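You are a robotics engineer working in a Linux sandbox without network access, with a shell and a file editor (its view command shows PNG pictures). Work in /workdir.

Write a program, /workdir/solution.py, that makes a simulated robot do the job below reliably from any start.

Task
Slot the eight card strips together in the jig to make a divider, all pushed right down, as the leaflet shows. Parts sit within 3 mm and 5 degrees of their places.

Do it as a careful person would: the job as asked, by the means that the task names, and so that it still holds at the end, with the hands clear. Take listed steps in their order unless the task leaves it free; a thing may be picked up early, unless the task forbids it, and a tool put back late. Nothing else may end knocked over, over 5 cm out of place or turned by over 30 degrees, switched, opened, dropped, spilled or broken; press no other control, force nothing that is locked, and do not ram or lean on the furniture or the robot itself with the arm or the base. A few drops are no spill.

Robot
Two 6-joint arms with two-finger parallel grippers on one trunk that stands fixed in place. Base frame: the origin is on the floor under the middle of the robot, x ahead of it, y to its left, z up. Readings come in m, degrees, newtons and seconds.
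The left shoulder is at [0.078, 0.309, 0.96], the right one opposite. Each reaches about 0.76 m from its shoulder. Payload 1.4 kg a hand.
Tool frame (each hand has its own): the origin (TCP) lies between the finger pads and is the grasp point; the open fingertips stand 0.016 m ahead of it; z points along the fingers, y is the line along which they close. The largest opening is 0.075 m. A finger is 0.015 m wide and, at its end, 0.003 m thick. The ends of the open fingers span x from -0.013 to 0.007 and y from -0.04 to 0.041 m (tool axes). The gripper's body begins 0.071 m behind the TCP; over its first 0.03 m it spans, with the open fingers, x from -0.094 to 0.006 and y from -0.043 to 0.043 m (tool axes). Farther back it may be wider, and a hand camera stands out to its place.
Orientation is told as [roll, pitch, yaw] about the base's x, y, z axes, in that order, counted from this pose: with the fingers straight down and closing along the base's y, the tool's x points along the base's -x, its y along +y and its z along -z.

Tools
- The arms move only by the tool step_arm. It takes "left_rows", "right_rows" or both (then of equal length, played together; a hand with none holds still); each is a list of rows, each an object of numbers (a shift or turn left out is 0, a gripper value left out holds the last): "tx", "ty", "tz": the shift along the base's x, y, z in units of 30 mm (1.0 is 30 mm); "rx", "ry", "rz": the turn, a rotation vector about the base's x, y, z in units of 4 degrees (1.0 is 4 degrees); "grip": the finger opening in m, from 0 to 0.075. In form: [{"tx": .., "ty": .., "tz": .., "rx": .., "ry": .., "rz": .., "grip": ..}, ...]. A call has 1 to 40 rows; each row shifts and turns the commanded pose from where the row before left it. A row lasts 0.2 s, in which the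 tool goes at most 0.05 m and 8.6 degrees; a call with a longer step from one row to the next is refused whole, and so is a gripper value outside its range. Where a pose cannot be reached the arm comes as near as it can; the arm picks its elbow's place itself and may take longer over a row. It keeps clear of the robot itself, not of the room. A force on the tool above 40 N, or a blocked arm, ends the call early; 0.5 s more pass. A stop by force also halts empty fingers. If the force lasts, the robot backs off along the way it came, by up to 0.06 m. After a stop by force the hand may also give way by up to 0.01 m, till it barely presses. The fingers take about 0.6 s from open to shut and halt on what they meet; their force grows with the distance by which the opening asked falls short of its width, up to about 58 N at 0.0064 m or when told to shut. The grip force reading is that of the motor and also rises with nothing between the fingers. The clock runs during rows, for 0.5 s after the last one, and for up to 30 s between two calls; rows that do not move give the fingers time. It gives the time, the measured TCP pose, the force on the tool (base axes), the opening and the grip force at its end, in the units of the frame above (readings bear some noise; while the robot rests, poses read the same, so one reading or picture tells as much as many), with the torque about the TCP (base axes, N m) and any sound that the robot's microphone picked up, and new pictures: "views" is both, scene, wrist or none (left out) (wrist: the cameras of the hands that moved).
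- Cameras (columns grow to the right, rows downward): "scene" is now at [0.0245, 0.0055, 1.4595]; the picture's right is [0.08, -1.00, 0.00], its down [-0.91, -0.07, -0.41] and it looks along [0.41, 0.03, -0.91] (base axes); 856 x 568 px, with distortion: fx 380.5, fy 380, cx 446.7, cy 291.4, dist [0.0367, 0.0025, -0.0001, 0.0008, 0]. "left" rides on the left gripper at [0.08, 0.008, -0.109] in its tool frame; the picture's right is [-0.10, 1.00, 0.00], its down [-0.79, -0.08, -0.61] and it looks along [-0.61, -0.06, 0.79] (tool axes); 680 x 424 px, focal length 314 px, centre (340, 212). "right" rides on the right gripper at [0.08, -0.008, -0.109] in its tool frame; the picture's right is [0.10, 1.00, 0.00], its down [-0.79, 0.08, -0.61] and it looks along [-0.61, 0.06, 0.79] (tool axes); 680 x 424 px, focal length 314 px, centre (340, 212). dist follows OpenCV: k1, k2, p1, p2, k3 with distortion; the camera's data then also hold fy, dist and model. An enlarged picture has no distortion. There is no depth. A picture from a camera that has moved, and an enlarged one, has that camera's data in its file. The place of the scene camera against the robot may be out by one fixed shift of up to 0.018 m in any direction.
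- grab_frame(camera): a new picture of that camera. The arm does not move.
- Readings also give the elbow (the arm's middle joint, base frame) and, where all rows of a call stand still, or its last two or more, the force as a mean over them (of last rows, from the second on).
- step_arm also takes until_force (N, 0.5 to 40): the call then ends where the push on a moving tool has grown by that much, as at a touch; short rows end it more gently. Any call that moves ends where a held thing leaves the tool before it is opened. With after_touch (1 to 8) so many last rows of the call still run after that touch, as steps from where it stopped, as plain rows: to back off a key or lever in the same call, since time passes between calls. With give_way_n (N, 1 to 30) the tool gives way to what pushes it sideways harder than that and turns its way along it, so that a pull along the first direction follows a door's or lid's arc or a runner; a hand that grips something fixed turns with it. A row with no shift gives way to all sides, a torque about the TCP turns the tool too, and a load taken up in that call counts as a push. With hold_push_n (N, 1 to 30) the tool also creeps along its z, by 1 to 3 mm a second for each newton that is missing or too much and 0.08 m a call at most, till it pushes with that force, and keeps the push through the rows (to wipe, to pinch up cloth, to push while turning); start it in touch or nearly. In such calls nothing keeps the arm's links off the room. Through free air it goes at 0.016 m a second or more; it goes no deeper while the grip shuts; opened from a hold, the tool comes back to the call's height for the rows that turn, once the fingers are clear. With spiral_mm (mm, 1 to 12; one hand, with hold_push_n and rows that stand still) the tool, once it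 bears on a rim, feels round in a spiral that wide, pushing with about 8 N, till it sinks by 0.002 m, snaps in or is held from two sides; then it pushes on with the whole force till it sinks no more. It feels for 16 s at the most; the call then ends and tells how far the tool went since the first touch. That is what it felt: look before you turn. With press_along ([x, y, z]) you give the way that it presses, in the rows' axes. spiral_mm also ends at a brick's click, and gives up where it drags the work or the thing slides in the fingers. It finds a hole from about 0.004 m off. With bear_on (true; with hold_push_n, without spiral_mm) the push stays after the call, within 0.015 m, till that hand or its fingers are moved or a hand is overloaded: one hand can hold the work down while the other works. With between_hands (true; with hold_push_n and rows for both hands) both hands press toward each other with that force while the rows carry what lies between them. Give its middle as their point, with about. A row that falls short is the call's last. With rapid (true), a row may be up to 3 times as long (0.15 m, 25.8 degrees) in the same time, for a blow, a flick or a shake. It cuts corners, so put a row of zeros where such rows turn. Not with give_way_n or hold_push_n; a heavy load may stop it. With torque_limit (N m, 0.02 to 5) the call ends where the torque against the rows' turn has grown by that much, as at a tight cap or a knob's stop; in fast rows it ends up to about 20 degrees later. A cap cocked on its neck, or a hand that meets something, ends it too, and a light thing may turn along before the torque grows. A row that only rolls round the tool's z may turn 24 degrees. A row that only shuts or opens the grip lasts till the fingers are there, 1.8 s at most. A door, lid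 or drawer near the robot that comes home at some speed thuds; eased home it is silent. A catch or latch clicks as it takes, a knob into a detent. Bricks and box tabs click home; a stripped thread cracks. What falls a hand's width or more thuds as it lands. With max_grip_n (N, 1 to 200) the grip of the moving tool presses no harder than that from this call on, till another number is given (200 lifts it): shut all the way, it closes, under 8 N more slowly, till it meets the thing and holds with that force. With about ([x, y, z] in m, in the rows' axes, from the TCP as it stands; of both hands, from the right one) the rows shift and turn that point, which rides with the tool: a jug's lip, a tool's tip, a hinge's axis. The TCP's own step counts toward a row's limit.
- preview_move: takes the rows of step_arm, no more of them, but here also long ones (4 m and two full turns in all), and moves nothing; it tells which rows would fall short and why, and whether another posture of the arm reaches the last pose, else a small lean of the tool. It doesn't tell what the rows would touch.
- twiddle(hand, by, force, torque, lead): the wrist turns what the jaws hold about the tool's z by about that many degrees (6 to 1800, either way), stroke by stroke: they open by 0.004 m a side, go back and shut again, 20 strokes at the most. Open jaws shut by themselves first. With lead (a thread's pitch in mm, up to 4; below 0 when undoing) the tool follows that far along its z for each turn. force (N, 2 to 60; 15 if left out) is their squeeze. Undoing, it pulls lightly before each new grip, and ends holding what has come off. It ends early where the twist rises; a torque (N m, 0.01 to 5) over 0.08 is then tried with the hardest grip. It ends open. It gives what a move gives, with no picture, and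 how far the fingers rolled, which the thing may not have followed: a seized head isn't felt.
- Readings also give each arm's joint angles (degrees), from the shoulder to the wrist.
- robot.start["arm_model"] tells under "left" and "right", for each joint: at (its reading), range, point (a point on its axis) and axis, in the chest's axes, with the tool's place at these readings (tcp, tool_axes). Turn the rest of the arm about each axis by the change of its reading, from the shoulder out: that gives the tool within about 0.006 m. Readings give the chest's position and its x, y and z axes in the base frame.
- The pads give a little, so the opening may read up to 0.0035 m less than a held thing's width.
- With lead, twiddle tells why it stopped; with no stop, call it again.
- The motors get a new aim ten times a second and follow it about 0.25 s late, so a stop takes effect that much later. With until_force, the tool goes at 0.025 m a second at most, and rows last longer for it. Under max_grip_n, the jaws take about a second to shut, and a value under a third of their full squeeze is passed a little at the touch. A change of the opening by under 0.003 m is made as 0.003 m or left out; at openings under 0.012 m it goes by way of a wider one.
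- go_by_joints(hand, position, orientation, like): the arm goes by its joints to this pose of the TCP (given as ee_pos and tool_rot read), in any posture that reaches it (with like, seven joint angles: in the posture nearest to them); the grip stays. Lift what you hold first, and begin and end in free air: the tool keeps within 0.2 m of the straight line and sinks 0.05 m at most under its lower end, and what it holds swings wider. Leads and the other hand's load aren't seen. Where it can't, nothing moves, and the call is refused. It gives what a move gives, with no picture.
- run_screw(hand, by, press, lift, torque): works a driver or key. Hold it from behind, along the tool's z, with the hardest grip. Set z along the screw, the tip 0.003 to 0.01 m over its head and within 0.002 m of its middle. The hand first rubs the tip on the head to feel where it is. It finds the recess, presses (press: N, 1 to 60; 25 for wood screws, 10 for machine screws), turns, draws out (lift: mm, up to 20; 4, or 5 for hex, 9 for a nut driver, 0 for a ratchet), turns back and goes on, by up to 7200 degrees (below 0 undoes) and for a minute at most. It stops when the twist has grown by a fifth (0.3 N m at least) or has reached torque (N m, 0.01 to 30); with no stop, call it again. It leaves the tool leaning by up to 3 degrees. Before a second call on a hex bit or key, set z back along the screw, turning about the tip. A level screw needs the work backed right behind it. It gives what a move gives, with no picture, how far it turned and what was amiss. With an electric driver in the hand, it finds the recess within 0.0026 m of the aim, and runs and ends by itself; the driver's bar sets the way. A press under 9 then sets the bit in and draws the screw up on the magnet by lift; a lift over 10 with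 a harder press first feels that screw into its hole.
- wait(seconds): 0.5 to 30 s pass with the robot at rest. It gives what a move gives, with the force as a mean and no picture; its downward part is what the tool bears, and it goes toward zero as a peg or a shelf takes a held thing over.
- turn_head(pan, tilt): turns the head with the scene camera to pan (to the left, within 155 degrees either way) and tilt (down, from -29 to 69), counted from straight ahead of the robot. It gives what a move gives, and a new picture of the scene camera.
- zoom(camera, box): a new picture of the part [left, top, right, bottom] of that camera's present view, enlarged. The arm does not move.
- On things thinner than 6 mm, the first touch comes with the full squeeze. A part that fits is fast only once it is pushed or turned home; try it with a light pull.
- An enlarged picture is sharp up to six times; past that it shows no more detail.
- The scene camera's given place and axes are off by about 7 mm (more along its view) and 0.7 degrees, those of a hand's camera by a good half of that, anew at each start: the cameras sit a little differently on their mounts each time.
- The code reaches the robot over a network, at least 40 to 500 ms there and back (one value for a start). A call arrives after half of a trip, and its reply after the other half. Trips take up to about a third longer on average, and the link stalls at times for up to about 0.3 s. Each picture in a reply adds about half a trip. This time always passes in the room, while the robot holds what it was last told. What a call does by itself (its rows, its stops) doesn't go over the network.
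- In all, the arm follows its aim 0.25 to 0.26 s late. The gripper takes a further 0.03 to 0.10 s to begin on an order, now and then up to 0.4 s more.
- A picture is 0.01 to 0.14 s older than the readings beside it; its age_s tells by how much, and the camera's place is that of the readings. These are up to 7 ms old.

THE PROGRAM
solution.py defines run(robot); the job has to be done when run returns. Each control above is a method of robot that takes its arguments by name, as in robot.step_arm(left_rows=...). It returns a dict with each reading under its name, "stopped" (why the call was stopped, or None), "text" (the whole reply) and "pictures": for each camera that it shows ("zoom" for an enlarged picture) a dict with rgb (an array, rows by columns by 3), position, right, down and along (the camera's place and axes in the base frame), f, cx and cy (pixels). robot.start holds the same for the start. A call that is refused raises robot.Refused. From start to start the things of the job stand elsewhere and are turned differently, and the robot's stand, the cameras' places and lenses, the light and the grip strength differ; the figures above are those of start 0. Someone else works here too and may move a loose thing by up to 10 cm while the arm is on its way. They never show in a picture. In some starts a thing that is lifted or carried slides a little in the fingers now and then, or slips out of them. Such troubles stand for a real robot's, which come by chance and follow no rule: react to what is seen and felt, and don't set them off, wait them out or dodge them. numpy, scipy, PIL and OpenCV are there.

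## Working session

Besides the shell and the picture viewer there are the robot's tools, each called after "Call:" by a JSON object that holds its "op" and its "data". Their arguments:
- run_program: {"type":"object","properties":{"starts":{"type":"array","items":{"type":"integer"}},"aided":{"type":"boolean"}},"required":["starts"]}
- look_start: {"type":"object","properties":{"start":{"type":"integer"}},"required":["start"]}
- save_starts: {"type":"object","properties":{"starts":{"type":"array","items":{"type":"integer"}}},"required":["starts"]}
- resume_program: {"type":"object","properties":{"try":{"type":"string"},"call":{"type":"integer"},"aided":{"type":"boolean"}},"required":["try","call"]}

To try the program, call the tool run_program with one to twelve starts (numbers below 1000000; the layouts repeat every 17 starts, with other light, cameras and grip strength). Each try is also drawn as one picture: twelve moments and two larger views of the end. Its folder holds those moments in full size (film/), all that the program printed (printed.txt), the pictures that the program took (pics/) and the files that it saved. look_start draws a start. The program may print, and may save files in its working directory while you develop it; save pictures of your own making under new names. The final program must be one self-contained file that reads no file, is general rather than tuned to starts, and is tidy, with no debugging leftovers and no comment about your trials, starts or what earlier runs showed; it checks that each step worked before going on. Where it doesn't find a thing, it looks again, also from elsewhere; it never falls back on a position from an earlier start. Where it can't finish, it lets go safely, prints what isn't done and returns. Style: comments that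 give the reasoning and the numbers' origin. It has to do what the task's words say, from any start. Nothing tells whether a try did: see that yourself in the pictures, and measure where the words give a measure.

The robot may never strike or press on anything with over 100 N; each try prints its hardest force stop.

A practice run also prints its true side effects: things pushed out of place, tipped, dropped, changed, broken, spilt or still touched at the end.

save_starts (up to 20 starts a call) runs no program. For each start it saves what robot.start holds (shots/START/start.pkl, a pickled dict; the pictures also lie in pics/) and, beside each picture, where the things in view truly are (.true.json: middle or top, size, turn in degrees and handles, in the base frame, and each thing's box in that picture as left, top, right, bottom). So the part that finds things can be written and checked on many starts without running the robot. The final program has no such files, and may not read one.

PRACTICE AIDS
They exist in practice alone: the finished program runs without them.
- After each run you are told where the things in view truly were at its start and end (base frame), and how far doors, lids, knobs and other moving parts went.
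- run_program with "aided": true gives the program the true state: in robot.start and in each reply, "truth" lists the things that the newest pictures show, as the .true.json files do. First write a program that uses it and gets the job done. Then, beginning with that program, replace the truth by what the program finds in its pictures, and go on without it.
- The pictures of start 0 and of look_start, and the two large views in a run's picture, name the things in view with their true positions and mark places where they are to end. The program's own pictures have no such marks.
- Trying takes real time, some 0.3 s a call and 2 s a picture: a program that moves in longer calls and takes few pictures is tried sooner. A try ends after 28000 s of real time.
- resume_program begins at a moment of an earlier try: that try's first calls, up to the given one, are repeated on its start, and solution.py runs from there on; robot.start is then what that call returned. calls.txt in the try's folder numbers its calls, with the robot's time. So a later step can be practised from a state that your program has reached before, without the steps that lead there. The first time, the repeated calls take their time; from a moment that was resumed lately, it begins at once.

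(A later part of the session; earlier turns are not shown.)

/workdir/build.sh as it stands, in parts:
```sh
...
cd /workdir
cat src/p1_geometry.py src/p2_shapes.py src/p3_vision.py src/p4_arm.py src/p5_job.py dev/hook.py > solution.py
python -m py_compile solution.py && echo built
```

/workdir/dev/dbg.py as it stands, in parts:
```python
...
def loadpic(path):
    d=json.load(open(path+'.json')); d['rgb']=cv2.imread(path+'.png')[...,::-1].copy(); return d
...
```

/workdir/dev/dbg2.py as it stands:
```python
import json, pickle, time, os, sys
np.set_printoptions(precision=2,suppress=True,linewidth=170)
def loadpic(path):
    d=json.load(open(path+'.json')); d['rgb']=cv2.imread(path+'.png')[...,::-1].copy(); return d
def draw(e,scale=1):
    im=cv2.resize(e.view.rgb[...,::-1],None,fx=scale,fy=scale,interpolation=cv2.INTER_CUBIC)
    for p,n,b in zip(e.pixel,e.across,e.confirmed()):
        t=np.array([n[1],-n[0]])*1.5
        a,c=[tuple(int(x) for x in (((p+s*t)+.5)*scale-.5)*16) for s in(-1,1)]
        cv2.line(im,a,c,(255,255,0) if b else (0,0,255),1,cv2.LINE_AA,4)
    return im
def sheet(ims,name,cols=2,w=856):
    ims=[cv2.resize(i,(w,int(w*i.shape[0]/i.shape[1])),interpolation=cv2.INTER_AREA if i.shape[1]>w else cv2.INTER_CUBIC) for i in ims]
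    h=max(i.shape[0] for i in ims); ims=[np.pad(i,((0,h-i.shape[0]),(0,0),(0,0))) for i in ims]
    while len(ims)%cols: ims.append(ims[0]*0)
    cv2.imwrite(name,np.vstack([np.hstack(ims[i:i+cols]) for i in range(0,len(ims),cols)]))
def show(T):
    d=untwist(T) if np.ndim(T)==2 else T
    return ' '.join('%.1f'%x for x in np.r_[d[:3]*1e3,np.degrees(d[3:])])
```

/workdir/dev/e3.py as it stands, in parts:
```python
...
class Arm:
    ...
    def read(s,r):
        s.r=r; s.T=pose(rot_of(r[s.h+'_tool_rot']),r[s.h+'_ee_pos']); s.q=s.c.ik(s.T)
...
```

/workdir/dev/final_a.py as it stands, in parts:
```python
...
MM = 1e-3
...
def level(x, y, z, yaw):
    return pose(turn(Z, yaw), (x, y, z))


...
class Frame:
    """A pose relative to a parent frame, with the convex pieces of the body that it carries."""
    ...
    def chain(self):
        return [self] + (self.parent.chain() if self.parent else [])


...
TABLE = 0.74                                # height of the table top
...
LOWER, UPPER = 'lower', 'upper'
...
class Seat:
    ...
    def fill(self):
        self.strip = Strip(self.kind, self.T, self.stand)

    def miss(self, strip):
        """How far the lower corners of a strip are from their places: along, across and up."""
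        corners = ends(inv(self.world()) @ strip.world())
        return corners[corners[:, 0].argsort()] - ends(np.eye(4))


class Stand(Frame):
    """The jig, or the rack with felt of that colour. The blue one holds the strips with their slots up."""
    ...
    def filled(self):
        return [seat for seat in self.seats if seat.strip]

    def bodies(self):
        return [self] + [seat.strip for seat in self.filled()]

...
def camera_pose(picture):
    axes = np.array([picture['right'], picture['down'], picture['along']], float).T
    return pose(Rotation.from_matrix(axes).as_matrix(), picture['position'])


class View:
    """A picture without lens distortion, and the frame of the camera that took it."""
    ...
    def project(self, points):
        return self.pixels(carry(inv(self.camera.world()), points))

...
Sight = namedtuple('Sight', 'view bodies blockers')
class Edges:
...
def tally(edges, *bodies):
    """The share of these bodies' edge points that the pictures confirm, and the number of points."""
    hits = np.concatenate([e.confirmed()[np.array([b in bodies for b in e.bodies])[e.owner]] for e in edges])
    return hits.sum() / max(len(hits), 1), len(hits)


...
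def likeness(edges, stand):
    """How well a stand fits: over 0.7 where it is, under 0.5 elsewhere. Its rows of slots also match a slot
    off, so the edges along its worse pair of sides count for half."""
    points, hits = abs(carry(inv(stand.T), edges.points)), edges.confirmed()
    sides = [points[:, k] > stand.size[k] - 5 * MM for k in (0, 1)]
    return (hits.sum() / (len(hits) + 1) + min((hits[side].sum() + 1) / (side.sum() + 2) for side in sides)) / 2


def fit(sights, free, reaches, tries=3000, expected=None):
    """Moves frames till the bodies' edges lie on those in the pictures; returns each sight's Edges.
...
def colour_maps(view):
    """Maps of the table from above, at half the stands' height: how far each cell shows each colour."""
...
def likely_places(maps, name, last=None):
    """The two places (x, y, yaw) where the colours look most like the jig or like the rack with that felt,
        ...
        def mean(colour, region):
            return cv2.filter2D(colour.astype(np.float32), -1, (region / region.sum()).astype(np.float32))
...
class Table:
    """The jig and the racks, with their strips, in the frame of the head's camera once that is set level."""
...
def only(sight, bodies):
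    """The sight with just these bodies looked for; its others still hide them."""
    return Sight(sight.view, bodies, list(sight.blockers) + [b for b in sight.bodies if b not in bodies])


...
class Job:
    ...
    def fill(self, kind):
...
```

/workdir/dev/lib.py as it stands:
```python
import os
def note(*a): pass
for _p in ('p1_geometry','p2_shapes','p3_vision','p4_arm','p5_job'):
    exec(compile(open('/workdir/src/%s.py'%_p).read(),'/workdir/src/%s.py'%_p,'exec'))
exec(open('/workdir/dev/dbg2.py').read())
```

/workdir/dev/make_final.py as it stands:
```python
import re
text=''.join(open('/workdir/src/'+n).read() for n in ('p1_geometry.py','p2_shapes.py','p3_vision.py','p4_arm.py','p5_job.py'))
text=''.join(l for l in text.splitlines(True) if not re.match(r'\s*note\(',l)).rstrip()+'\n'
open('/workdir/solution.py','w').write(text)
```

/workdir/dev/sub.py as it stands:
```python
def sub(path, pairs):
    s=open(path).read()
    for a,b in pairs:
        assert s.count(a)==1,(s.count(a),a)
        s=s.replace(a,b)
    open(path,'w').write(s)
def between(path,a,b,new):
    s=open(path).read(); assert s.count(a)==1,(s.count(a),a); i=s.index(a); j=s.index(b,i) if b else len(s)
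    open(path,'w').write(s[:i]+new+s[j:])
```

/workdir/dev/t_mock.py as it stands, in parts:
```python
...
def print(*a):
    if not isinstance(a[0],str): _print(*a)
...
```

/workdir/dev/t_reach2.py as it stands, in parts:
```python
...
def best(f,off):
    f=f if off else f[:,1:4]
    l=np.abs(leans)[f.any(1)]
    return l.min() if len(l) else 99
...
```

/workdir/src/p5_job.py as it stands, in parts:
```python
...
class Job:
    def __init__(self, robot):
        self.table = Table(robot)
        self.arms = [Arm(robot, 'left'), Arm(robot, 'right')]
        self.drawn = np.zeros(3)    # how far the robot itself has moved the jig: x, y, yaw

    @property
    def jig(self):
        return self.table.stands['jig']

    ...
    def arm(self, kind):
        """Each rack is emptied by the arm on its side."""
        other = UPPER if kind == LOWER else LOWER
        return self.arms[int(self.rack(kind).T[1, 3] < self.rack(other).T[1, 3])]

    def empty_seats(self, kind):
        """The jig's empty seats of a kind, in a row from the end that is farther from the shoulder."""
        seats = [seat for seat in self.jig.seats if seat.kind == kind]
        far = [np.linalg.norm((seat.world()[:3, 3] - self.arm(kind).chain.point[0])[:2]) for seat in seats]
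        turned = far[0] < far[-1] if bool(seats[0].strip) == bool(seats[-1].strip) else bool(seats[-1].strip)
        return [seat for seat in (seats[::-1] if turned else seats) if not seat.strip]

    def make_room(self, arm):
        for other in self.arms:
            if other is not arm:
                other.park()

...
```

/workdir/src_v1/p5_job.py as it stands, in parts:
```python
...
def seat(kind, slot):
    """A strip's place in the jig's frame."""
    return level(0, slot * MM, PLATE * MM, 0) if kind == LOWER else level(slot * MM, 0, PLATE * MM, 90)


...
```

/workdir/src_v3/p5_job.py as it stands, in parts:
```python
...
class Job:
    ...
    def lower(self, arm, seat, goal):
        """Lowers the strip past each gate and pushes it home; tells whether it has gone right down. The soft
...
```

Call:
{"op": "run_program", "data": {"starts": [102,103,104,105,106,107,108,109,110,111,112,113]}}

```text
start 102: the program ran to its end; ended at 739 s after 456 calls; force stops 0; side effects: none; picture: runs/024_start102/film.png
truly, at the start (base frame, m): 
truly, at the end (base frame, m): divider jig middle [0.424, -0.038, 0.763], turned 176.0 degrees; divider strip middle [0.419, -0.121, 0.786], turned -4.0 degrees; divider strip middle [0.423, -0.066, 0.786], turned -4.0 degrees; divider strip middle [0.426, -0.011, 0.786], turned -4.0 degrees; divider strip middle [0.43, 0.044, 0.786], turned -4.0 degrees; divider strip middle [0.507, -0.044, 0.786], turned 86.0 degrees; divider strip middle [0.452, -0.04, 0.786], turned 86.0 degrees; divider strip middle [0.397, -0.037, 0.786], turned 86.0 degrees; divider strip middle [0.343, -0.033, 0.786], turned 86.0 degrees; grey strip rack middle [0.551, -0.338, 0.754], turned -80.0 degrees;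 blue strip rack middle [0.57, 0.214, 0.754], turned -92.0 degrees
The divider is together: all eight strips are seen in their seats.

start 103: the program ran to its end; ended at 661 s after 381 calls; force stops 0; side effects: none; picture: runs/024_start103/film.png
truly, at the start (base frame, m): divider jig middle [0.443, -0.035, 0.763], turned 86.0 degrees; divider strip middle [0.383, 0.315, 0.777], turned 4.0 degrees; divider strip middle [0.386, 0.271, 0.777], turned 4.0 degrees; divider strip middle [0.389, 0.227, 0.777], turned 4.0 degrees; divider strip middle [0.392, 0.183, 0.777], turned 4.0 degrees; divider strip middle [0.5, -0.247, 0.777], turned -23.0 degrees; divider strip middle [0.482, -0.287, 0.777], turned -23.0 degrees; divider strip middle [0.465, -0.328, 0.777], turned -23.0 degrees; divider strip middle [0.447, -0.368, 0.777], turned -23.0 degrees; blue strip rack middle [0.388, 0.249, 0.754], turned -86.0 degrees; grey strip rack middle [0.474, -0.307, 0.754], turned -113.0 degrees
truly, at the end (base frame, m): 
The divider is together: all eight strips are seen in their seats.

start 104: the program ran to its end; ended at 656 s after 350 calls; force stops 0; side effects: none; picture: runs/024_start104/film.png
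truly, at the start (base frame, m): divider jig middle [0.393, -0.027, 0.763], turned 91.0 degrees; divider strip middle [0.359, 0.28, 0.777], turned 5.0 degrees; divider strip middle [0.363, 0.236, 0.777], turned 5.0 degrees; divider strip middle [0.366, 0.192, 0.777], turned 5.0 degrees; divider strip middle [0.37, 0.148, 0.777], turned 5.0 degrees; divider strip middle [0.398, -0.284, 0.777], turned -26.0 degrees; divider strip middle [0.378, -0.323, 0.777], turned -26.0 degrees; divider strip middle [0.359, -0.363, 0.777], turned -26.0 degrees; divider strip middle [0.34, -0.402, 0.777], turned -26.0 degrees; blue strip rack middle [0.365, 0.214, 0.754], turned -85.0 degrees; grey strip rack middle [0.369, -0.343, 0.754], turned -116.0 degrees; divider leaflet middle [0.654, 0.021, 0.873], turned -89.0 degrees
truly, at the end (base frame, m): divider jig middle [0.393, -0.027, 0.763], turned 91.0 degrees; divider strip middle [0.475, -0.025, 0.786], turned -89.0 degrees; divider strip middle [0.42, -0.027, 0.786], turned -89.0 degrees; divider strip middle [0.365, -0.028, 0.786], turned -89.0 degrees; divider strip middle [0.31, -0.028, 0.786], turned -89.0 degrees; divider strip middle [0.394, -0.109, 0.786], turned 1.0 degrees; divider strip middle [0.394, -0.055, 0.786], turned 1.0 degrees; divider strip middle [0.393, 0.0, 0.786], turned 1.0 degrees; divider strip middle [0.392, 0.055, 0.786], turned 1.0 degrees; grey strip rack middle [0.37, -0.342, 0.754], turned -115.0 degrees; blue strip rack middle [0.365, 0.213, 0.754], turned -85.0 degrees
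The divider is together: all eight strips are seen in their seats.

start 105: the program ran to its end; ended at 892 s after 434 calls; force stops 0; side effects: none; picture: runs/024_start105/film.png
truly, at the start (base frame, m): 
truly, at the end (base frame, m): divider jig middle [0.45, -0.005, 0.763], turned -83.0 degrees; divider strip middle [0.477, -0.002, 0.786], turned -83.0 degrees; divider strip middle [0.532, 0.005, 0.786], turned -83.0 degrees; divider strip middle [0.422, -0.009, 0.786], turned -83.0 degrees; divider strip middle [0.368, -0.016, 0.786], turned -83.0 degrees; divider strip middle [0.459, -0.087, 0.786], turned 7.0 degrees; divider strip middle [0.453, -0.033, 0.786], turned 7.0 degrees; divider strip middle [0.44, 0.077, 0.786], turned 7.0 degrees; divider strip middle [0.446, 0.022, 0.786], turned 7.0 degrees; grey strip rack middle [0.481, -0.252, 0.754], turned -86.0 degrees; blue strip rack middle [0.523, 0.281, 0.754], turned -90.0 degrees
The divider is together: all eight strips are seen in their seats.

start 106: the program ran to its end; ended at 740 s after 404 calls; force stops 0; side effects: none; picture: runs/024_start106/film.png
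truly, at the start (base frame, m): divider jig middle [0.498, 0.002, 0.763], turned 75.0 degrees; divider strip middle [0.453, 0.356, 0.777], turned 31.0 degrees; divider strip middle [0.476, 0.318, 0.777], turned 31.0 degrees; divider strip middle [0.499, 0.28, 0.777], turned 31.0 degrees; divider strip middle [0.521, 0.243, 0.777], turned 31.0 degrees; divider strip middle [0.463, -0.198, 0.777], turned -1.0 degrees; divider strip middle [0.463, -0.242, 0.777], turned -1.0 degrees; divider strip middle [0.462, -0.286, 0.777], turned -1.0 degrees; divider strip middle [0.462, -0.33, 0.777], turned -1.0 degrees; grey strip rack middle [0.462, -0.264, 0.754], turned -91.0 degrees; blue strip rack middle [0.487, 0.299, 0.754], turned -59.0 degrees
truly, at the end (base frame, m): divider jig middle [0.47, 0.013, 0.763], turned 79.0 degrees; divider strip middle [0.551, -0.003, 0.786], turned -101.0 degrees; divider strip middle [0.497, 0.008, 0.786], turned -101.0 degrees; divider strip middle [0.443, 0.019, 0.786], turned -101.0 degrees; divider strip middle [0.389, 0.03, 0.786], turned -101.0 degrees; divider strip middle [0.454, -0.068, 0.786], turned -12.0 degrees; divider strip middle [0.465, -0.014, 0.786], turned -12.0 degrees; divider strip middle [0.486, 0.094, 0.786], turned -12.0 degrees; divider strip middle [0.475, 0.04, 0.786], turned -12.0 degrees; blue strip rack middle [0.487, 0.299, 0.754], turned -59.0 degrees; grey strip rack middle [0.462, -0.263, 0.754], turned -91.0 degrees
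The divider is together: all eight strips are seen in their seats.

start 107: the program ran to its end; ended at 725 s after 371 calls; force stops 0; side effects: none; picture: runs/024_start107/film.png
truly, at the start (base frame, m): divider jig middle [0.369, -0.027, 0.763], turned -88.0 degrees; divider strip middle [0.494, 0.318, 0.777], turned -11.0 degrees; divider strip middle [0.486, 0.275, 0.777], turned -11.0 degrees; divider strip middle [0.477, 0.232, 0.777], turned -11.0 degrees; divider strip middle [0.469, 0.189, 0.777], turned -11.0 degrees; divider strip middle [0.487, -0.257, 0.777], turned 9.0 degrees; divider strip middle [0.494, -0.301, 0.777], turned 9.0 degrees; divider strip middle [0.501, -0.344, 0.777], turned 9.0 degrees; divider strip middle [0.508, -0.388, 0.777], turned 9.0 degrees; blue strip rack middle [0.482, 0.253, 0.754], turned -101.0 degrees; grey strip rack middle [0.497, -0.322, 0.754], turned -81.0 degrees
truly, at the end (base frame, m): divider jig middle [0.369, -0.027, 0.763], turned -88.0 degrees; divider strip middle [0.286, -0.03, 0.786], turned -87.0 degrees; divider strip middle [0.341, -0.028, 0.786], turned -87.0 degrees; divider strip middle [0.451, -0.023, 0.786], turned -87.0 degrees; divider strip middle [0.396, -0.025, 0.786], turned -87.0 degrees; divider strip middle [0.365, 0.056, 0.786], turned 2.0 degrees; divider strip middle [0.367, 0.001, 0.786], turned 2.0 degrees; divider strip middle [0.37, -0.054, 0.786], turned 2.0 degrees; divider strip middle [0.372, -0.109, 0.786], turned 3.0 degrees; grey strip rack middle [0.497, -0.322, 0.754], turned -81.0 degrees; blue strip rack middle [0.482, 0.253, 0.754], turned -101.0 degrees
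The divider is together: all eight strips are seen in their seats.

start 108: the program ran to its end; ended at 774 s after 416 calls; force stops 0; side effects: none; picture: runs/024_start108/film.png
truly, at the start (base frame, m): divider jig middle [0.4, -0.067, 0.763], turned -20.0 degrees; divider strip middle [0.384, 0.278, 0.777], turned -3.0 degrees; divider strip middle [0.381, 0.234, 0.777], turned -3.0 degrees; divider strip middle [0.379, 0.19, 0.777], turned -3.0 degrees; divider strip middle [0.377, 0.146, 0.777], turned -3.0 degrees; divider strip middle [0.417, -0.273, 0.777], turned -8.0 degrees; divider strip middle [0.411, -0.316, 0.777], turned -8.0 degrees; divider strip middle [0.405, -0.36, 0.777], turned -8.0 degrees; divider strip middle [0.399, -0.403, 0.777], turned -8.0 degrees; grey strip rack middle [0.408, -0.338, 0.754], turned -98.0 degrees; blue strip rack middle [0.38, 0.212, 0.754], turned -93.0 degrees
truly, at the end (base frame, m): divider jig middle [0.4, -0.067, 0.763], turned -20.0 degrees; divider strip middle [0.372, -0.145, 0.786], turned -20.0 degrees; divider strip middle [0.391, -0.093, 0.786], turned -20.0 degrees; divider strip middle [0.409, -0.042, 0.786], turned -20.0 degrees; divider strip middle [0.428, 0.01, 0.786], turned -20.0 degrees; divider strip middle [0.323, -0.039, 0.786], turned 70.0 degrees; divider strip middle [0.426, -0.077, 0.786], turned 70.0 degrees; divider strip middle [0.477, -0.096, 0.786], turned 70.0 degrees; divider strip middle [0.374, -0.058, 0.786], turned 70.0 degrees; grey strip rack middle [0.408, -0.338, 0.754], turned -98.0 degrees; blue strip rack middle [0.38, 0.212, 0.754], turned -93.0 degrees
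The divider is together: all eight strips are seen in their seats.

start 109: the program ran to its end; ended at 814 s after 472 calls; force stops 0; side effects: none; picture: runs/024_start109/film.png
truly, at the start (base frame, m): divider jig middle [0.509, 0.102, 0.763], turned 78.0 degrees; divider strip middle [0.52, 0.421, 0.777], turned 2.0 degrees; divider strip middle [0.522, 0.377, 0.777], turned 2.0 degrees; divider strip middle [0.524, 0.333, 0.777], turned 2.0 degrees; divider strip middle [0.526, 0.289, 0.777], turned 2.0 degrees; divider strip middle [0.552, -0.112, 0.777], turned 14.0 degrees; divider strip middle [0.562, -0.154, 0.777], turned 14.0 degrees; divider strip middle [0.573, -0.197, 0.777], turned 14.0 degrees; divider strip middle [0.583, -0.24, 0.777], turned 14.0 degrees; blue strip rack middle [0.523, 0.355, 0.754], turned -88.0 degrees; large taped parcel middle [0.35, -0.83, 0.829], turned -2.0 degrees
truly, at the end (base frame, m): divider jig middle [0.499, 0.089, 0.763], turned 91.0 degrees; divider strip middle [0.417, 0.088, 0.786], turned -89.0 degrees; divider strip middle [0.527, 0.089, 0.786], turned -89.0 degrees; divider strip middle [0.582, 0.09, 0.786], turned -89.0 degrees; divider strip middle [0.472, 0.089, 0.786], turned -89.0 degrees; divider strip middle [0.501, 0.007, 0.786], turned 0.0 degrees; divider strip middle [0.5, 0.062, 0.786], turned 0.0 degrees; divider strip middle [0.498, 0.171, 0.786], turned 0.0 degrees; divider strip middle [0.499, 0.117, 0.786], turned 0.0 degrees; blue strip rack middle [0.523, 0.355, 0.754], turned -88.0 degrees
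The divider is together: all eight strips are seen in their seats.

start 110: the program ran to its end; ended at 803 s after 432 calls; force stops 0; side effects: none; picture: runs/024_start110/film.png
truly, at the start (base frame, m): divider jig middle [0.475, 0.025, 0.763], turned 38.0 degrees; divider strip middle [0.567, 0.376, 0.777], turned -4.0 degrees; divider strip middle [0.564, 0.332, 0.777], turned -4.0 degrees; divider strip middle [0.56, 0.288, 0.777], turned -4.0 degrees; divider strip middle [0.557, 0.244, 0.777], turned -4.0 degrees; divider strip middle [0.495, -0.225, 0.777], turned 21.0 degrees; divider strip middle [0.511, -0.266, 0.777], turned 21.0 degrees; divider strip middle [0.527, -0.307, 0.777], turned 21.0 degrees; divider strip middle [0.543, -0.348, 0.777], turned 21.0 degrees; blue strip rack middle [0.562, 0.31, 0.754], turned -94.0 degrees; grey strip rack middle [0.519, -0.287, 0.754], turned -69.0 degrees; large taped parcel middle [0.3, -0.88, 0.829], turned -2.0 degrees
truly, at the end (base frame, m): divider jig middle [0.454, 0.011, 0.763], turned 24.0 degrees; divider strip middle [0.42, 0.086, 0.786], turned 24.0 degrees; divider strip middle [0.443, 0.036, 0.786], turned 24.0 degrees; divider strip middle [0.488, -0.064, 0.786], turned 24.0 degrees; divider strip middle [0.465, -0.014, 0.786], turned 24.0 degrees; divider strip middle [0.529, 0.045, 0.786], turned 114.0 degrees; divider strip middle [0.479, 0.022, 0.786], turned 114.0 degrees; divider strip middle [0.428, 0.0, 0.786], turned 114.0 degrees; divider strip middle [0.378, -0.022, 0.786], turned 114.0 degrees; grey strip rack middle [0.519, -0.287, 0.754], turned -69.0 degrees; blue strip rack middle [0.562, 0.309, 0.754], turned -94.0 degrees
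The divider is together: all eight strips are seen in their seats.

start 111: the program ran to its end; ended at 761 s after 439 calls; force stops 0; side effects: none; picture: runs/024_start111/film.png
truly, at the start (base frame, m): divider jig middle [0.499, 0.008, 0.763], turned -96.0 degrees; divider strip middle [0.386, 0.358, 0.777], turned 8.0 degrees; divider strip middle [0.392, 0.314, 0.777], turned 8.0 degrees; divider strip middle [0.398, 0.271, 0.777], turned 8.0 degrees; divider strip middle [0.404, 0.227, 0.777], turned 8.0 degrees; divider strip middle [0.476, -0.174, 0.777], turned -4.0 degrees; divider strip middle [0.474, -0.218, 0.777], turned -4.0 degrees; divider strip middle [0.471, -0.262, 0.777], turned -4.0 degrees; divider strip middle [0.468, -0.306, 0.777], turned -4.0 degrees; grey strip rack middle [0.472, -0.24, 0.754], turned -94.0 degrees; blue strip rack middle [0.395, 0.292, 0.754], turned -82.0 degrees; divider leaflet middle [0.739, -0.049, 0.873], turned -91.0 degrees
truly, at the end (base frame, m): divider jig middle [0.471, 0.004, 0.763], turned -75.0 degrees; divider strip middle [0.551, 0.026, 0.786], turned -75.0 degrees; divider strip middle [0.498, 0.011, 0.786], turned -75.0 degrees; divider strip middle [0.444, -0.003, 0.786], turned -75.0 degrees; divider strip middle [0.391, -0.017, 0.786], turned -75.0 degrees; divider strip middle [0.492, -0.075, 0.786], turned 15.0 degrees; divider strip middle [0.478, -0.022, 0.786], turned 15.0 degrees; divider strip middle [0.464, 0.031, 0.786], turned 15.0 degrees; divider strip middle [0.45, 0.084, 0.786], turned 15.0 degrees; blue strip rack middle [0.395, 0.292, 0.754], turned -82.0 degrees; grey strip rack middle [0.472, -0.24, 0.754], turned -93.0 degrees
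The divider is together: all eight strips are seen in their seats.

start 112: the program ran to its end; ended at 623 s after 364 calls; force stops 0; side effects: none; picture: runs/024_start112/film.png
truly, at the start (base frame, m): divider jig middle [0.496, 0.108, 0.763], turned 171.0 degrees; divider strip middle [0.494, 0.425, 0.777], turned 9.0 degrees; divider strip middle [0.501, 0.382, 0.777], turned 9.0 degrees; divider strip middle [0.508, 0.338, 0.777], turned 9.0 degrees; divider strip middle [0.515, 0.295, 0.777], turned 9.0 degrees; divider strip middle [0.465, -0.141, 0.777], turned -14.0 degrees; divider strip middle [0.454, -0.183, 0.777], turned -14.0 degrees; divider strip middle [0.443, -0.226, 0.777], turned -14.0 degrees; divider strip middle [0.432, -0.269, 0.777], turned -14.0 degrees; grey strip rack middle [0.448, -0.205, 0.754], turned -104.0 degrees; blue strip rack middle [0.504, 0.36, 0.754], turned -81.0 degrees
truly, at the end (base frame, m): divider jig middle [0.47, 0.094, 0.763], turned 152.0 degrees; divider strip middle [0.43, 0.021, 0.786], turned -28.0 degrees; divider strip middle [0.482, 0.118, 0.786], turned -28.0 degrees; divider strip middle [0.509, 0.166, 0.786], turned -28.0 degrees; divider strip middle [0.456, 0.069, 0.786], turned -28.0 degrees; divider strip middle [0.397, 0.133, 0.786], turned 62.0 degrees; divider strip middle [0.445, 0.107, 0.786], turned 62.0 degrees; divider strip middle [0.493, 0.081, 0.786], turned 62.0 degrees; divider strip middle [0.542, 0.054, 0.786], turned 62.0 degrees; blue strip rack middle [0.504, 0.36, 0.754], turned -81.0 degrees; grey strip rack middle [0.449, -0.204, 0.754], turned -104.0 degrees; large taped parcel middle [0.3, -0.83, 0.829], turned -2.0 degrees
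The divider is together: all eight strips are seen in their seats.

start 113: the program ran to its end; ended at 753 s after 374 calls; force stops 0; side effects: none; picture: runs/024_start113/film.png
truly, at the start (base frame, m): divider jig middle [0.454, 0.055, 0.763], turned -173.0 degrees; divider strip middle [0.484, 0.407, 0.777], turned -32.0 degrees; divider strip middle [0.46, 0.37, 0.777], turned -32.0 degrees; divider strip middle [0.437, 0.333, 0.777], turned -32.0 degrees; divider strip middle [0.413, 0.296, 0.777], turned -32.0 degrees; divider strip middle [0.416, -0.147, 0.777], turned 16.0 degrees; divider strip middle [0.428, -0.19, 0.777], turned 16.0 degrees; divider strip middle [0.44, -0.232, 0.777], turned 16.0 degrees; divider strip middle [0.452, -0.274, 0.777], turned 16.0 degrees; blue strip rack middle [0.449, 0.352, 0.754], turned -122.0 degrees; grey strip rack middle [0.434, -0.211, 0.754], turned -74.0 degrees; large taped parcel middle [0.25, -0.83, 0.829], turned -2.0 degrees
truly, at the end (base frame, m): divider jig middle [0.42, 0.048, 0.763], turned 165.0 degrees; divider strip middle [0.441, 0.128, 0.786], turned -15.0 degrees; divider strip middle [0.427, 0.075, 0.786], turned -15.0 degrees; divider strip middle [0.412, 0.021, 0.786], turned -15.0 degrees; divider strip middle [0.398, -0.032, 0.786], turned -15.0 degrees; divider strip middle [0.446, 0.041, 0.786], turned 75.0 degrees; divider strip middle [0.499, 0.026, 0.786], turned 75.0 degrees; divider strip middle [0.393, 0.055, 0.786], turned 75.0 degrees; divider strip middle [0.34, 0.069, 0.786], turned 75.0 degrees; blue strip rack middle [0.448, 0.351, 0.754], turned -122.0 degrees; grey strip rack middle [0.434, -0.211, 0.754], turned -74.0 degrees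; large taped parcel middle [0.25, -0.83, 0.829], turned -2.0 degrees
The divider is together: all eight strips are seen in their seats.
```

```bash
cd /workdir && ls runs/024_start103/pics/*.png | sort -V | tail -4; ls runs/024_start103/film | tail -5; grep -c . runs/024_start103/calls.txt; python - <<'EOF'
import glob,os,cv2,numpy as np
def last(run):
    f=sorted(glob.glob(run+'/pics/*.png'),key=lambda f:int(os.path.basename(f).split('_')[0]))
    return cv2.imread(f[-3])
ims=[last('/workdir/runs/024_start%d'%n) for n in (103,104)]
cv2.imwrite('/workdir/view/end103.jpg',np.hstack([cv2.resize(i,(int(i.shape[1]*560/i.shape[0]),560)) for i in ims]))
EOF
```

```text
runs/024_start103/pics/422_scene.png
runs/024_start103/pics/423_zoom.png
runs/024_start103/pics/424_zoom.png
runs/024_start103/pics/425_zoom.png
07_279s.png
08_350s.png
09_439s.png
10_579s.png
11_661s.png
381
```

View /workdir/runs/024_start103/film.png

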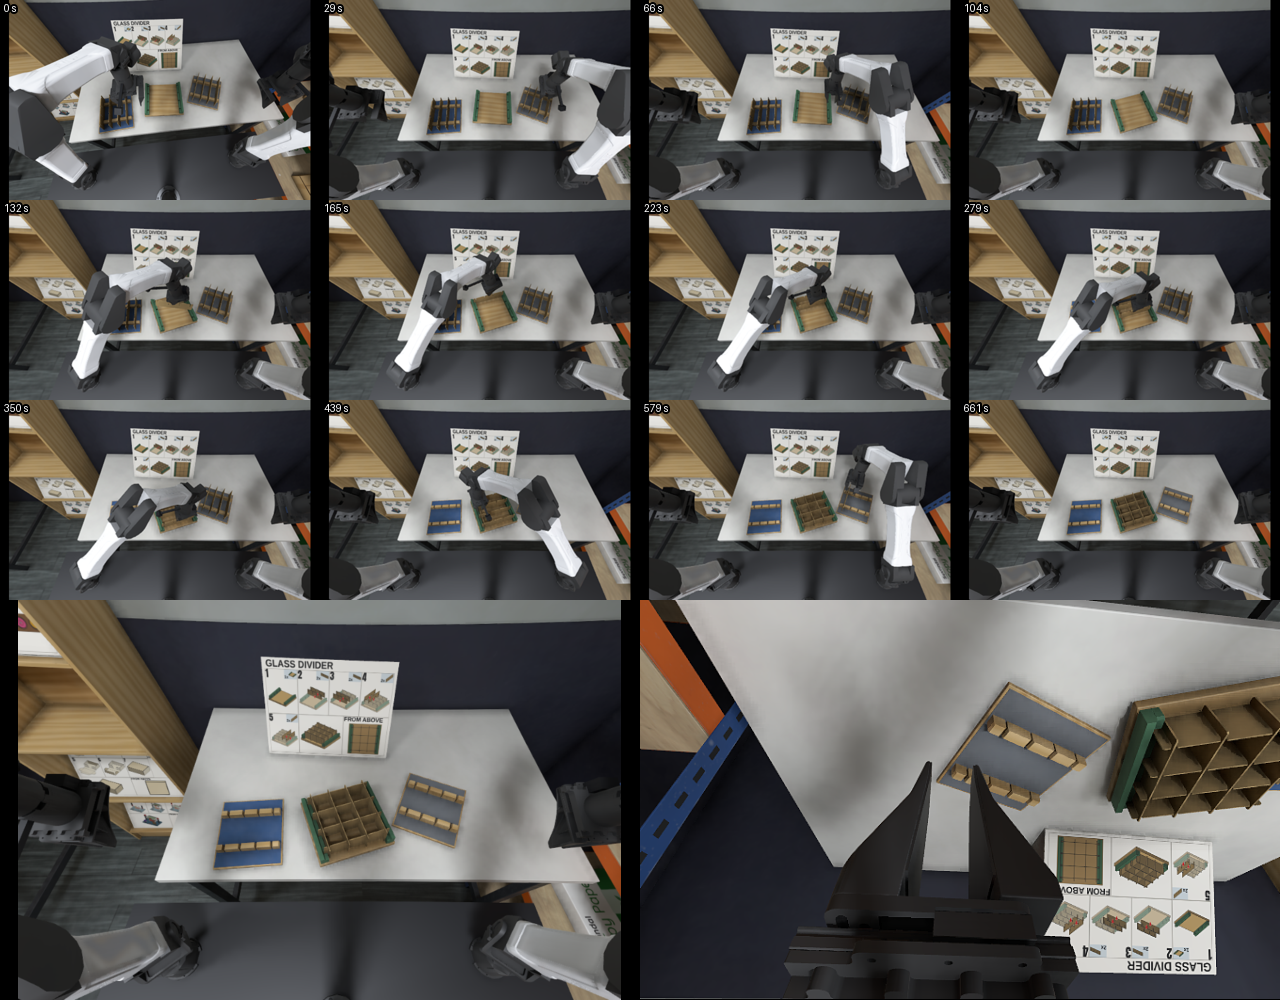

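```bash
cd /workdir && cat > dev/t_end.py <<'EOF'
import sys,glob,os,json,importlib.util,numpy as np,cv2
exec(open('/workdir/dev/lib.py').read())
def note(*a): pass
for run in sys.argv[1:]:
    f=sorted((p[:-4] for p in glob.glob(run+'/pics/*.png')),key=lambda f:int(os.path.basename(f).split('_')[0]))[-4:]
    over,zoom=loadpic(f[0]),loadpic(f[1]); head=Frame(camera_pose(over)); tb=Table(None); tb.head=head; tb.overview=View(over,head)
    v=View(zoom,head); best=None
    for x,y,yaw in likely_places(colour_maps(tb.overview),'jig')[:1]:
        for q in (0,90):
            s=Stand('jig',level(x,y,TABLE,yaw+q)); [t.fill() for t in s.seats]
            fit([Sight(tb.overview,s.bodies(),())],{s:(15,15,10,0.3,0.3,6)},(20,8,4))
            e,=fit([Sight(v,s.bodies(),())],{s:(3,3,8,0.7,0.7,1)},(20,8,4))
            if best is None or likeness(e,s)>best[0]: best=likeness(e,s),s
    s=best[1]; out=[]
    for t in s.seats:
        e=fit([only(Sight(v,s.bodies(),()),[t.strip])],{t.strip:(2,1,4,2,1.5,0.5)},(20,6,4),500); m=t.miss(t.strip)/MM
        out.append('%.1f/%.1f(%.2f)'%(abs(m[:,:2]).max(),m[:,2].max(),tally(e,t.strip)[0]))
    print(run[-3:],'%.2f'%best[0],'side/up mm:',*out)
EOF
OMP_NUM_THREADS=1 python dev/t_end.py runs/024_start103 runs/024_start104; ls -S view | grep -i leaf | head; ls runs/*/pics 2>/dev/null | head -0
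```

```text
103 0.72 side/up mm: 0.2/0.3(0.96) 0.3/0.3(0.94) 0.3/0.2(0.98) 0.3/0.1(0.89) 0.2/0.9(0.94) 0.3/0.2(0.97) 0.4/0.1(0.96) 0.2/0.3(0.99)
104 0.94 side/up mm: 0.4/0.8(1.00) 0.7/1.4(0.96) 0.3/0.8(0.98) 0.3/0.6(0.93) 0.5/0.3(0.94) 0.3/-0.0(0.96) 0.1/-0.1(0.96) 0.5/-0.5(0.94)
```

```bash
cd /workdir && python - <<'EOF'
import cv2,numpy as np
a=cv2.imread('runs/024_start103/film/11_661s.png'); print(a.shape)
import glob
print([f for f in glob.glob('view/*') if 'lea' in f.lower()][:5], glob.glob('pics/*')[:3])
EOF
cat > /tmp/leaf.py <<'EOF'
exec(open('/workdir/dev/lib.py').read())
import glob
# hand pictures that see the leaflet largest (layout 2: leaflet at 0.654, 0.021, 0.873)
best=[]
C=np.array([[0.654,0.021+a,0.873+b] for a,b in ((0.19,0.13),(-0.19,0.13),(-0.19,-0.13),(0.19,-0.13))])
for f in glob.glob('/workdir/runs/024_start104/pics/*.json'):
    if 'zoom' in f or 'true' in f: continue
    p=loadpic(f[:-5]); v=View(p,Frame(camera_pose(p))); px=v.project(C)
    if (px>-10).all() and (px<v.size+10).all(): best.append((abs(cv2.contourArea(px.astype(np.float32))),f,px,v.rgb))
best.sort(key=lambda b:-b[0]); print([(int(b[0]),os.path.basename(b[1])) for b in best[:4]])
_,f,px,rgb=best[0]; H=cv2.getPerspectiveTransform(px.astype(np.float32),np.float32([[0,0],[900,0],[900,620],[0,620]]))
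cv2.imwrite('/workdir/view/leaf_now.jpg',cv2.warpPerspective(rgb,H,(900,620),flags=cv2.INTER_CUBIC)[...,::-1])
EOF
python /tmp/leaf.py
```

```text
(400, 640, 3)
[] []
[(22980, '000_scene.json'), (18943, '005_scene.json'), (18943, '392_scene.json')]
```

```bash
cd /workdir && cat > /tmp/leaf2.py <<'EOF'
import glob,cv2,numpy as np,os
R=[]
for f in glob.glob('/workdir/runs/00[1-3]*/pics/*zoom.png'):
    im=cv2.imread(f); g=im.min(2); R.append((((g>190)&(np.ptp(im,axis=2)<25)).mean()*(cv2.Canny(im,100,200)>0).mean(),f))
R.sort(reverse=True); print(len(R),[(round(a,4),f[9:]) for a,f in R[:4]])
EOF
python /tmp/leaf2.py; ls view | head -40 | tr '\n' ' '
```

```text
10 [(np.float64(0.0006), 'runs/003_start0/pics/001_zoom.png'), (np.float64(0.0002), 'runs/003_start0/pics/002_zoom.png'), (np.float64(0.0001), 'runs/003_start0/pics/004_zoom.png'), (np.float64(0.0001), 'runs/003_start0/pics/003_zoom.png')]
a.jpg a.png all0.png all1.png end103.jpg leaf_now.jpg m.png o.jpg re_016_start34_1.jpg re_016_start34_6.jpg re_016_start34_8.jpg re_016_start46_1.jpg re_016_start46_3.jpg re_021_start71_1.jpg re_021_start71_23.jpg re_021_start71_42.jpg re_021_start73_50.jpg re_021_start75_43.jpg re_021_start76_11.jpg re_021_start76_12.jpg re_021_start76_13.jpg re_021_start81_31.jpg re_021_start99_13.jpg re_021_start99_60.jpg re_022_start87_57.jpg re_022_start87_58.jpg re_022_start87_66.jpg s.jpg sur_015_start18_3.jpg sur_015_start18_49.jpg sur_015_start18_65.jpg sur_015_start24_108.jpg sur_015_start24_13.jpg sur_015_start24_2.jpg sur_015_start27_205.jpg sur_015_start27_3.jpg sur_015_start27_30.jpg sur_015_start28_2.jpg sur_015_start28_30.jpg sur_015_start28_89.jpg 
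```

```bash
cd /workdir && cat > /tmp/leaf3.py <<'EOF'
import glob,cv2,numpy as np,os
R=[]
for f in glob.glob('/workdir/runs/00[1-2]*/pics/*.png')+glob.glob('/workdir/runs/024_start104/pics/*_[lr]*.png')+glob.glob('/workdir/runs/024_start111/pics/*_[lr]*.png'):
    im=cv2.imread(f); g=cv2.cvtColor(im,cv2.COLOR_BGR2GRAY); hi=cv2.dilate(g,np.ones((7,7)))
    R.append((((hi>170)&(hi.astype(int)-g>90)&(cv2.morphologyEx(g,cv2.MORPH_CLOSE,np.ones((9,9)))>160)).mean(),f))
R.sort(reverse=True); print(len(R),[(round(float(a),4),f[14:]) for a,f in R[:5]])
ims=[cv2.imread(f) for _,f in R[:2]]
cv2.imwrite('/workdir/view/leaf_now.jpg',np.hstack([cv2.resize(i,(int(i.shape[1]*560/i.shape[0]),560),interpolation=cv2.INTER_CUBIC) for i in ims]))
EOF
python /tmp/leaf3.py
```

```text
139 [(0.0078, '024_start104/pics/284_right.png'), (0.0076, '001_start0/pics/000_scene.png'), (0.0076, '024_start104/pics/012_right.png'), (0.0072, '024_start104/pics/242_right.png'), (0.0071, '024_start104/pics/247_right.png')]
```

```bash
cd /workdir && head -6 runs/024_start104/calls.txt && python - <<'EOF'
exec(open('/workdir/dev/lib.py').read())
p=loadpic('/workdir/runs/024_start104/pics/005_scene'); v=View(p,Frame(camera_pose(p)))
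px=v.project(np.array([[0.654,0.021+a,0.873+b] for a,b in ((0.19,0.13),(-0.19,0.13),(-0.19,-0.13),(0.19,-0.13))])); lo,hi=px.min(0).astype(int)-4,px.max(0).astype(int)+4
box=[int(max(lo[0],0)),int(max(lo[1],0)),int(hi[0]),int(hi[1])]; print(box)
open('/workdir/solution.py','w').write("def run(robot):\n    robot.zoom(camera='scene', box=%s)\n"%box)
EOF
```

```text
1 7.2 s step_arm
2 13.3 s step_arm
3 14.8 s turn_head
4 15.6 s zoom
5 16.9 s zoom
6 18.1 s zoom
[320, 127, 547, 233]
```

Call:
{"op": "resume_program", "data": {"try": "024_start104", "call": 4}}

```text
start 104: the program ran to its end; ended at 16 s after 1 calls; force stops 0; side effects: none; picture: runs/025_start104/film.png
truly, at the start (base frame, m): divider jig middle [0.393, -0.027, 0.763], turned 91.0 degrees; divider strip middle [0.359, 0.28, 0.777], turned 5.0 degrees; divider strip middle [0.363, 0.236, 0.777], turned 5.0 degrees; divider strip middle [0.366, 0.192, 0.777], turned 5.0 degrees; divider strip middle [0.37, 0.148, 0.777], turned 5.0 degrees; divider strip middle [0.398, -0.284, 0.777], turned -26.0 degrees; divider strip middle [0.378, -0.323, 0.777], turned -26.0 degrees; divider strip middle [0.359, -0.363, 0.777], turned -26.0 degrees; divider strip middle [0.34, -0.402, 0.777], turned -26.0 degrees; blue strip rack middle [0.365, 0.214, 0.754], turned -85.0 degrees; grey strip rack middle [0.369, -0.343, 0.754], turned -116.0 degrees; divider leaflet middle [0.654, 0.021, 0.873], turned -89.0 degrees
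truly, at the end (base frame, m): divider jig middle [0.393, -0.027, 0.763], turned 91.0 degrees; divider strip middle [0.359, 0.28, 0.777], turned 5.0 degrees; divider strip middle [0.363, 0.236, 0.777], turned 5.0 degrees; divider strip middle [0.366, 0.192, 0.777], turned 5.0 degrees; divider strip middle [0.37, 0.148, 0.777], turned 5.0 degrees; divider strip middle [0.398, -0.284, 0.777], turned -26.0 degrees; divider strip middle [0.378, -0.323, 0.777], turned -26.0 degrees; divider strip middle [0.359, -0.363, 0.777], turned -26.0 degrees; divider strip middle [0.34, -0.402, 0.777], turned -26.0 degrees; grey strip rack middle [0.369, -0.343, 0.754], turned -116.0 degrees; blue strip rack middle [0.365, 0.214, 0.754], turned -85.0 degrees
```

```bash
cd /workdir && python dev/make_final.py && md5sum solution.py; ls -d runs/025*; ls runs/025*/pics | tail -4
```

```text
bba10b5a16a22c08756945b9699f18c6  solution.py
runs/025_start104
006_zoom.json
006_zoom.png
007_zoom.json
007_zoom.png
```

```bash
cd /workdir && python - <<'EOF'
import cv2
a=cv2.imread('runs/025_start104/pics/007_zoom.png'); print(a.shape)
cv2.imwrite('view/leaf_now.jpg',cv2.resize(a,None,fx=1.6,fy=1.6,interpolation=cv2.INTER_CUBIC),[1,92])
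EOF
```

```text
(569, 856, 3)
```

View /workdir/view/leaf_now.jpg

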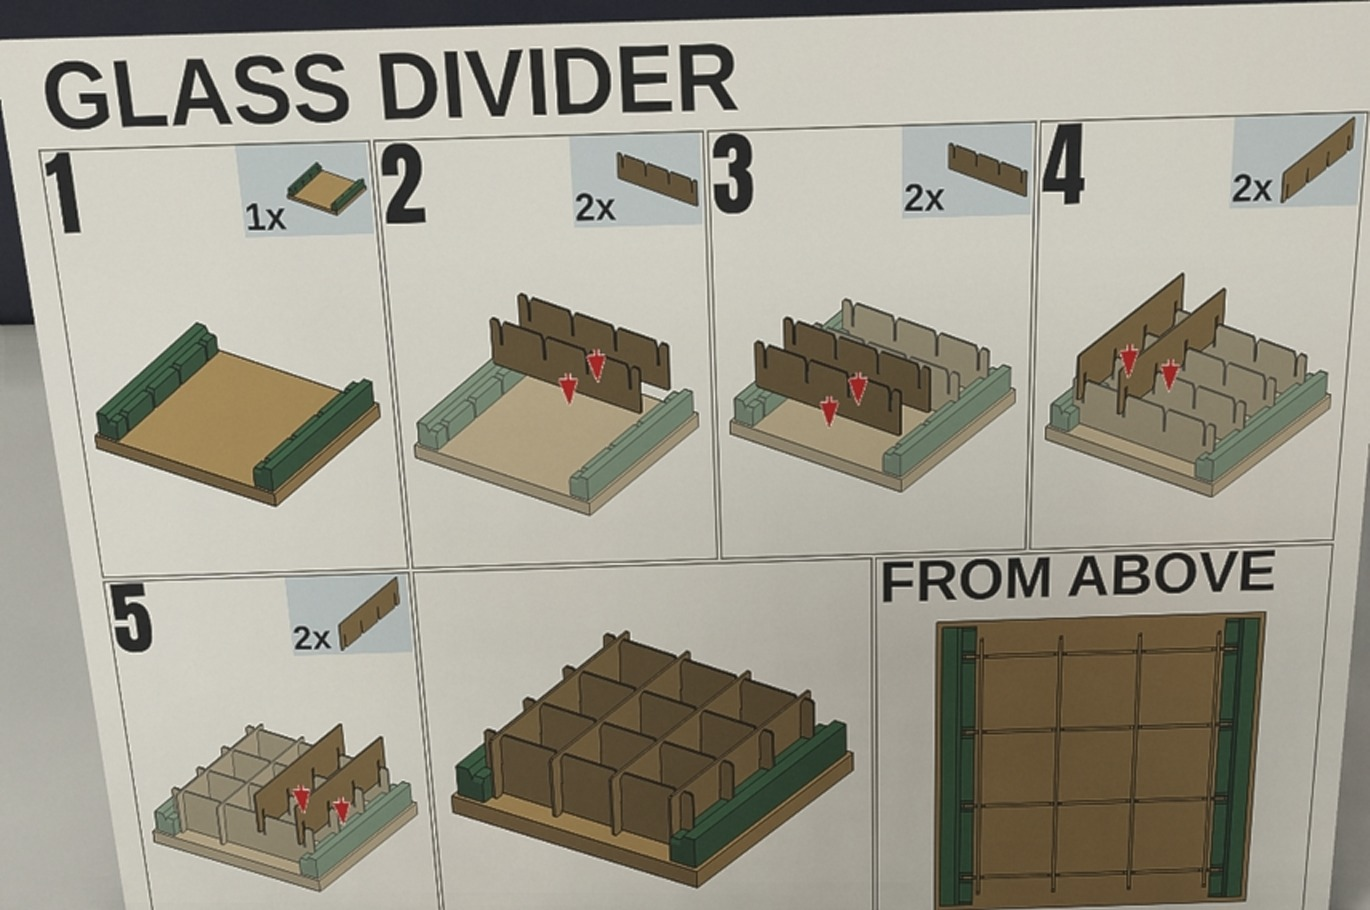

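```bash
cd /workdir && export OMP_NUM_THREADS=1 && ./build.sh && python dev/t_mock.py 0.003 > /tmp/m0.txt 2>&1; python - <<'EOF'
exec(open('dev/sub.py').read())
P='src/p5_job.py'
between(P,"    def empty_seats(self, kind):","    def make_room(self, arm):",'''    def empty_seats(self, kind):
        """The jig's empty seats of a kind in the leaflet's order: lower strips from the back to the front, upper
        ones from left to right. Either end of the empty jig may count as its back; the farther one does."""
        if not self.jig.filled():
            self.back = np.sign((self.jig.T[:3, 3] - self.arm(LOWER).chain.point[0]) @ self.jig.T[:3, 1])
        seats = [seat for seat in self.jig.seats if seat.kind == kind and not seat.strip]
        return sorted(seats, key=lambda seat: self.back * (seat.T[0, 3] - seat.T[1, 3]))

''')
sub(P,[("""        self.drawn = np.zeros(3)    # how far the robot itself has moved the jig: x, y, yaw
""","""        self.drawn = np.zeros(3)    # how far the robot itself has moved the jig: x, y, yaw
        self.back = 1               # which way along the jig's y its back lies
""")])
EOF
./build.sh && python dev/t_mock.py 0.003 > /tmp/m1.txt 2>&1; diff <(sed 's/cpu.*//' /tmp/m0.txt) <(sed 's/cpu.*//' /tmp/m1.txt) | grep "^[<>]" | sed 's/MOVE\[[^]]*\] d[0-9.]*/M/g' | cut -c1-150
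```

```text
built
built
< 10 M l5(0.0) l5(0.0) l5(0.0) l5(0.0) u35(2.0) u25(1.3) u25(1.0) u20(0.7) [-28. -23. -22.] | t465 looks 63 minmargin 12.1 
> 10 M l5(0.0) l5(0.0) l5(0.0) l5(0.0) u20(0.7) u25(1.0) u25(1.3) u35(2.0) [-28. -23. -22.] | t465 looks 63 minmargin 12.1 
< 16 M l35(2.0) l30(1.9) l30(1.5) l30(1.5) u25(1.0) u20(0.7) u15(0.4) u15(0.4) [-28.  23. -22.] | t470 looks 63 minmargin 10.6 
> 16 M l35(2.0) l30(1.9) l30(1.5) l30(1.5) u10(0.3) u15(0.4) u20(0.7) u25(1.0) [-28.  23. -22.] | t471 looks 63 minmargin 10.3 
```

```bash
cd /workdir && awk 'length($0)>120 && $0 !~ /^ *note\(/ {print FILENAME": "$0}' src/p*.py; python - <<'EOF'
exec(open('dev/sub.py').read())
sub('src/p5_job.py',[("""    Rows of slots also match a slot off, so a wider search has to win by a margin, and a long jump is doubted.\"\"\"""","""    Rows of slots also match a slot off, so a wider search has to win by a margin, and a long jump is doubted.
    \"\"\"""")]) if False else None
EOF
python dev/make_final.py && python -m py_compile solution.py && cp solution.py dev/final_b.py && md5sum solution.py && grep -c "note(\|open(" solution.py
```

```text
src/p5_job.py:                       for a in np.radians(range(0, 360, 20)) for yaw in (-46, -38, -30, -22, -11, 0, 11, 22, 30, 38, 46)])
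47782429f8ecdc7bd1930a95fade3ea5  solution.py
0
```

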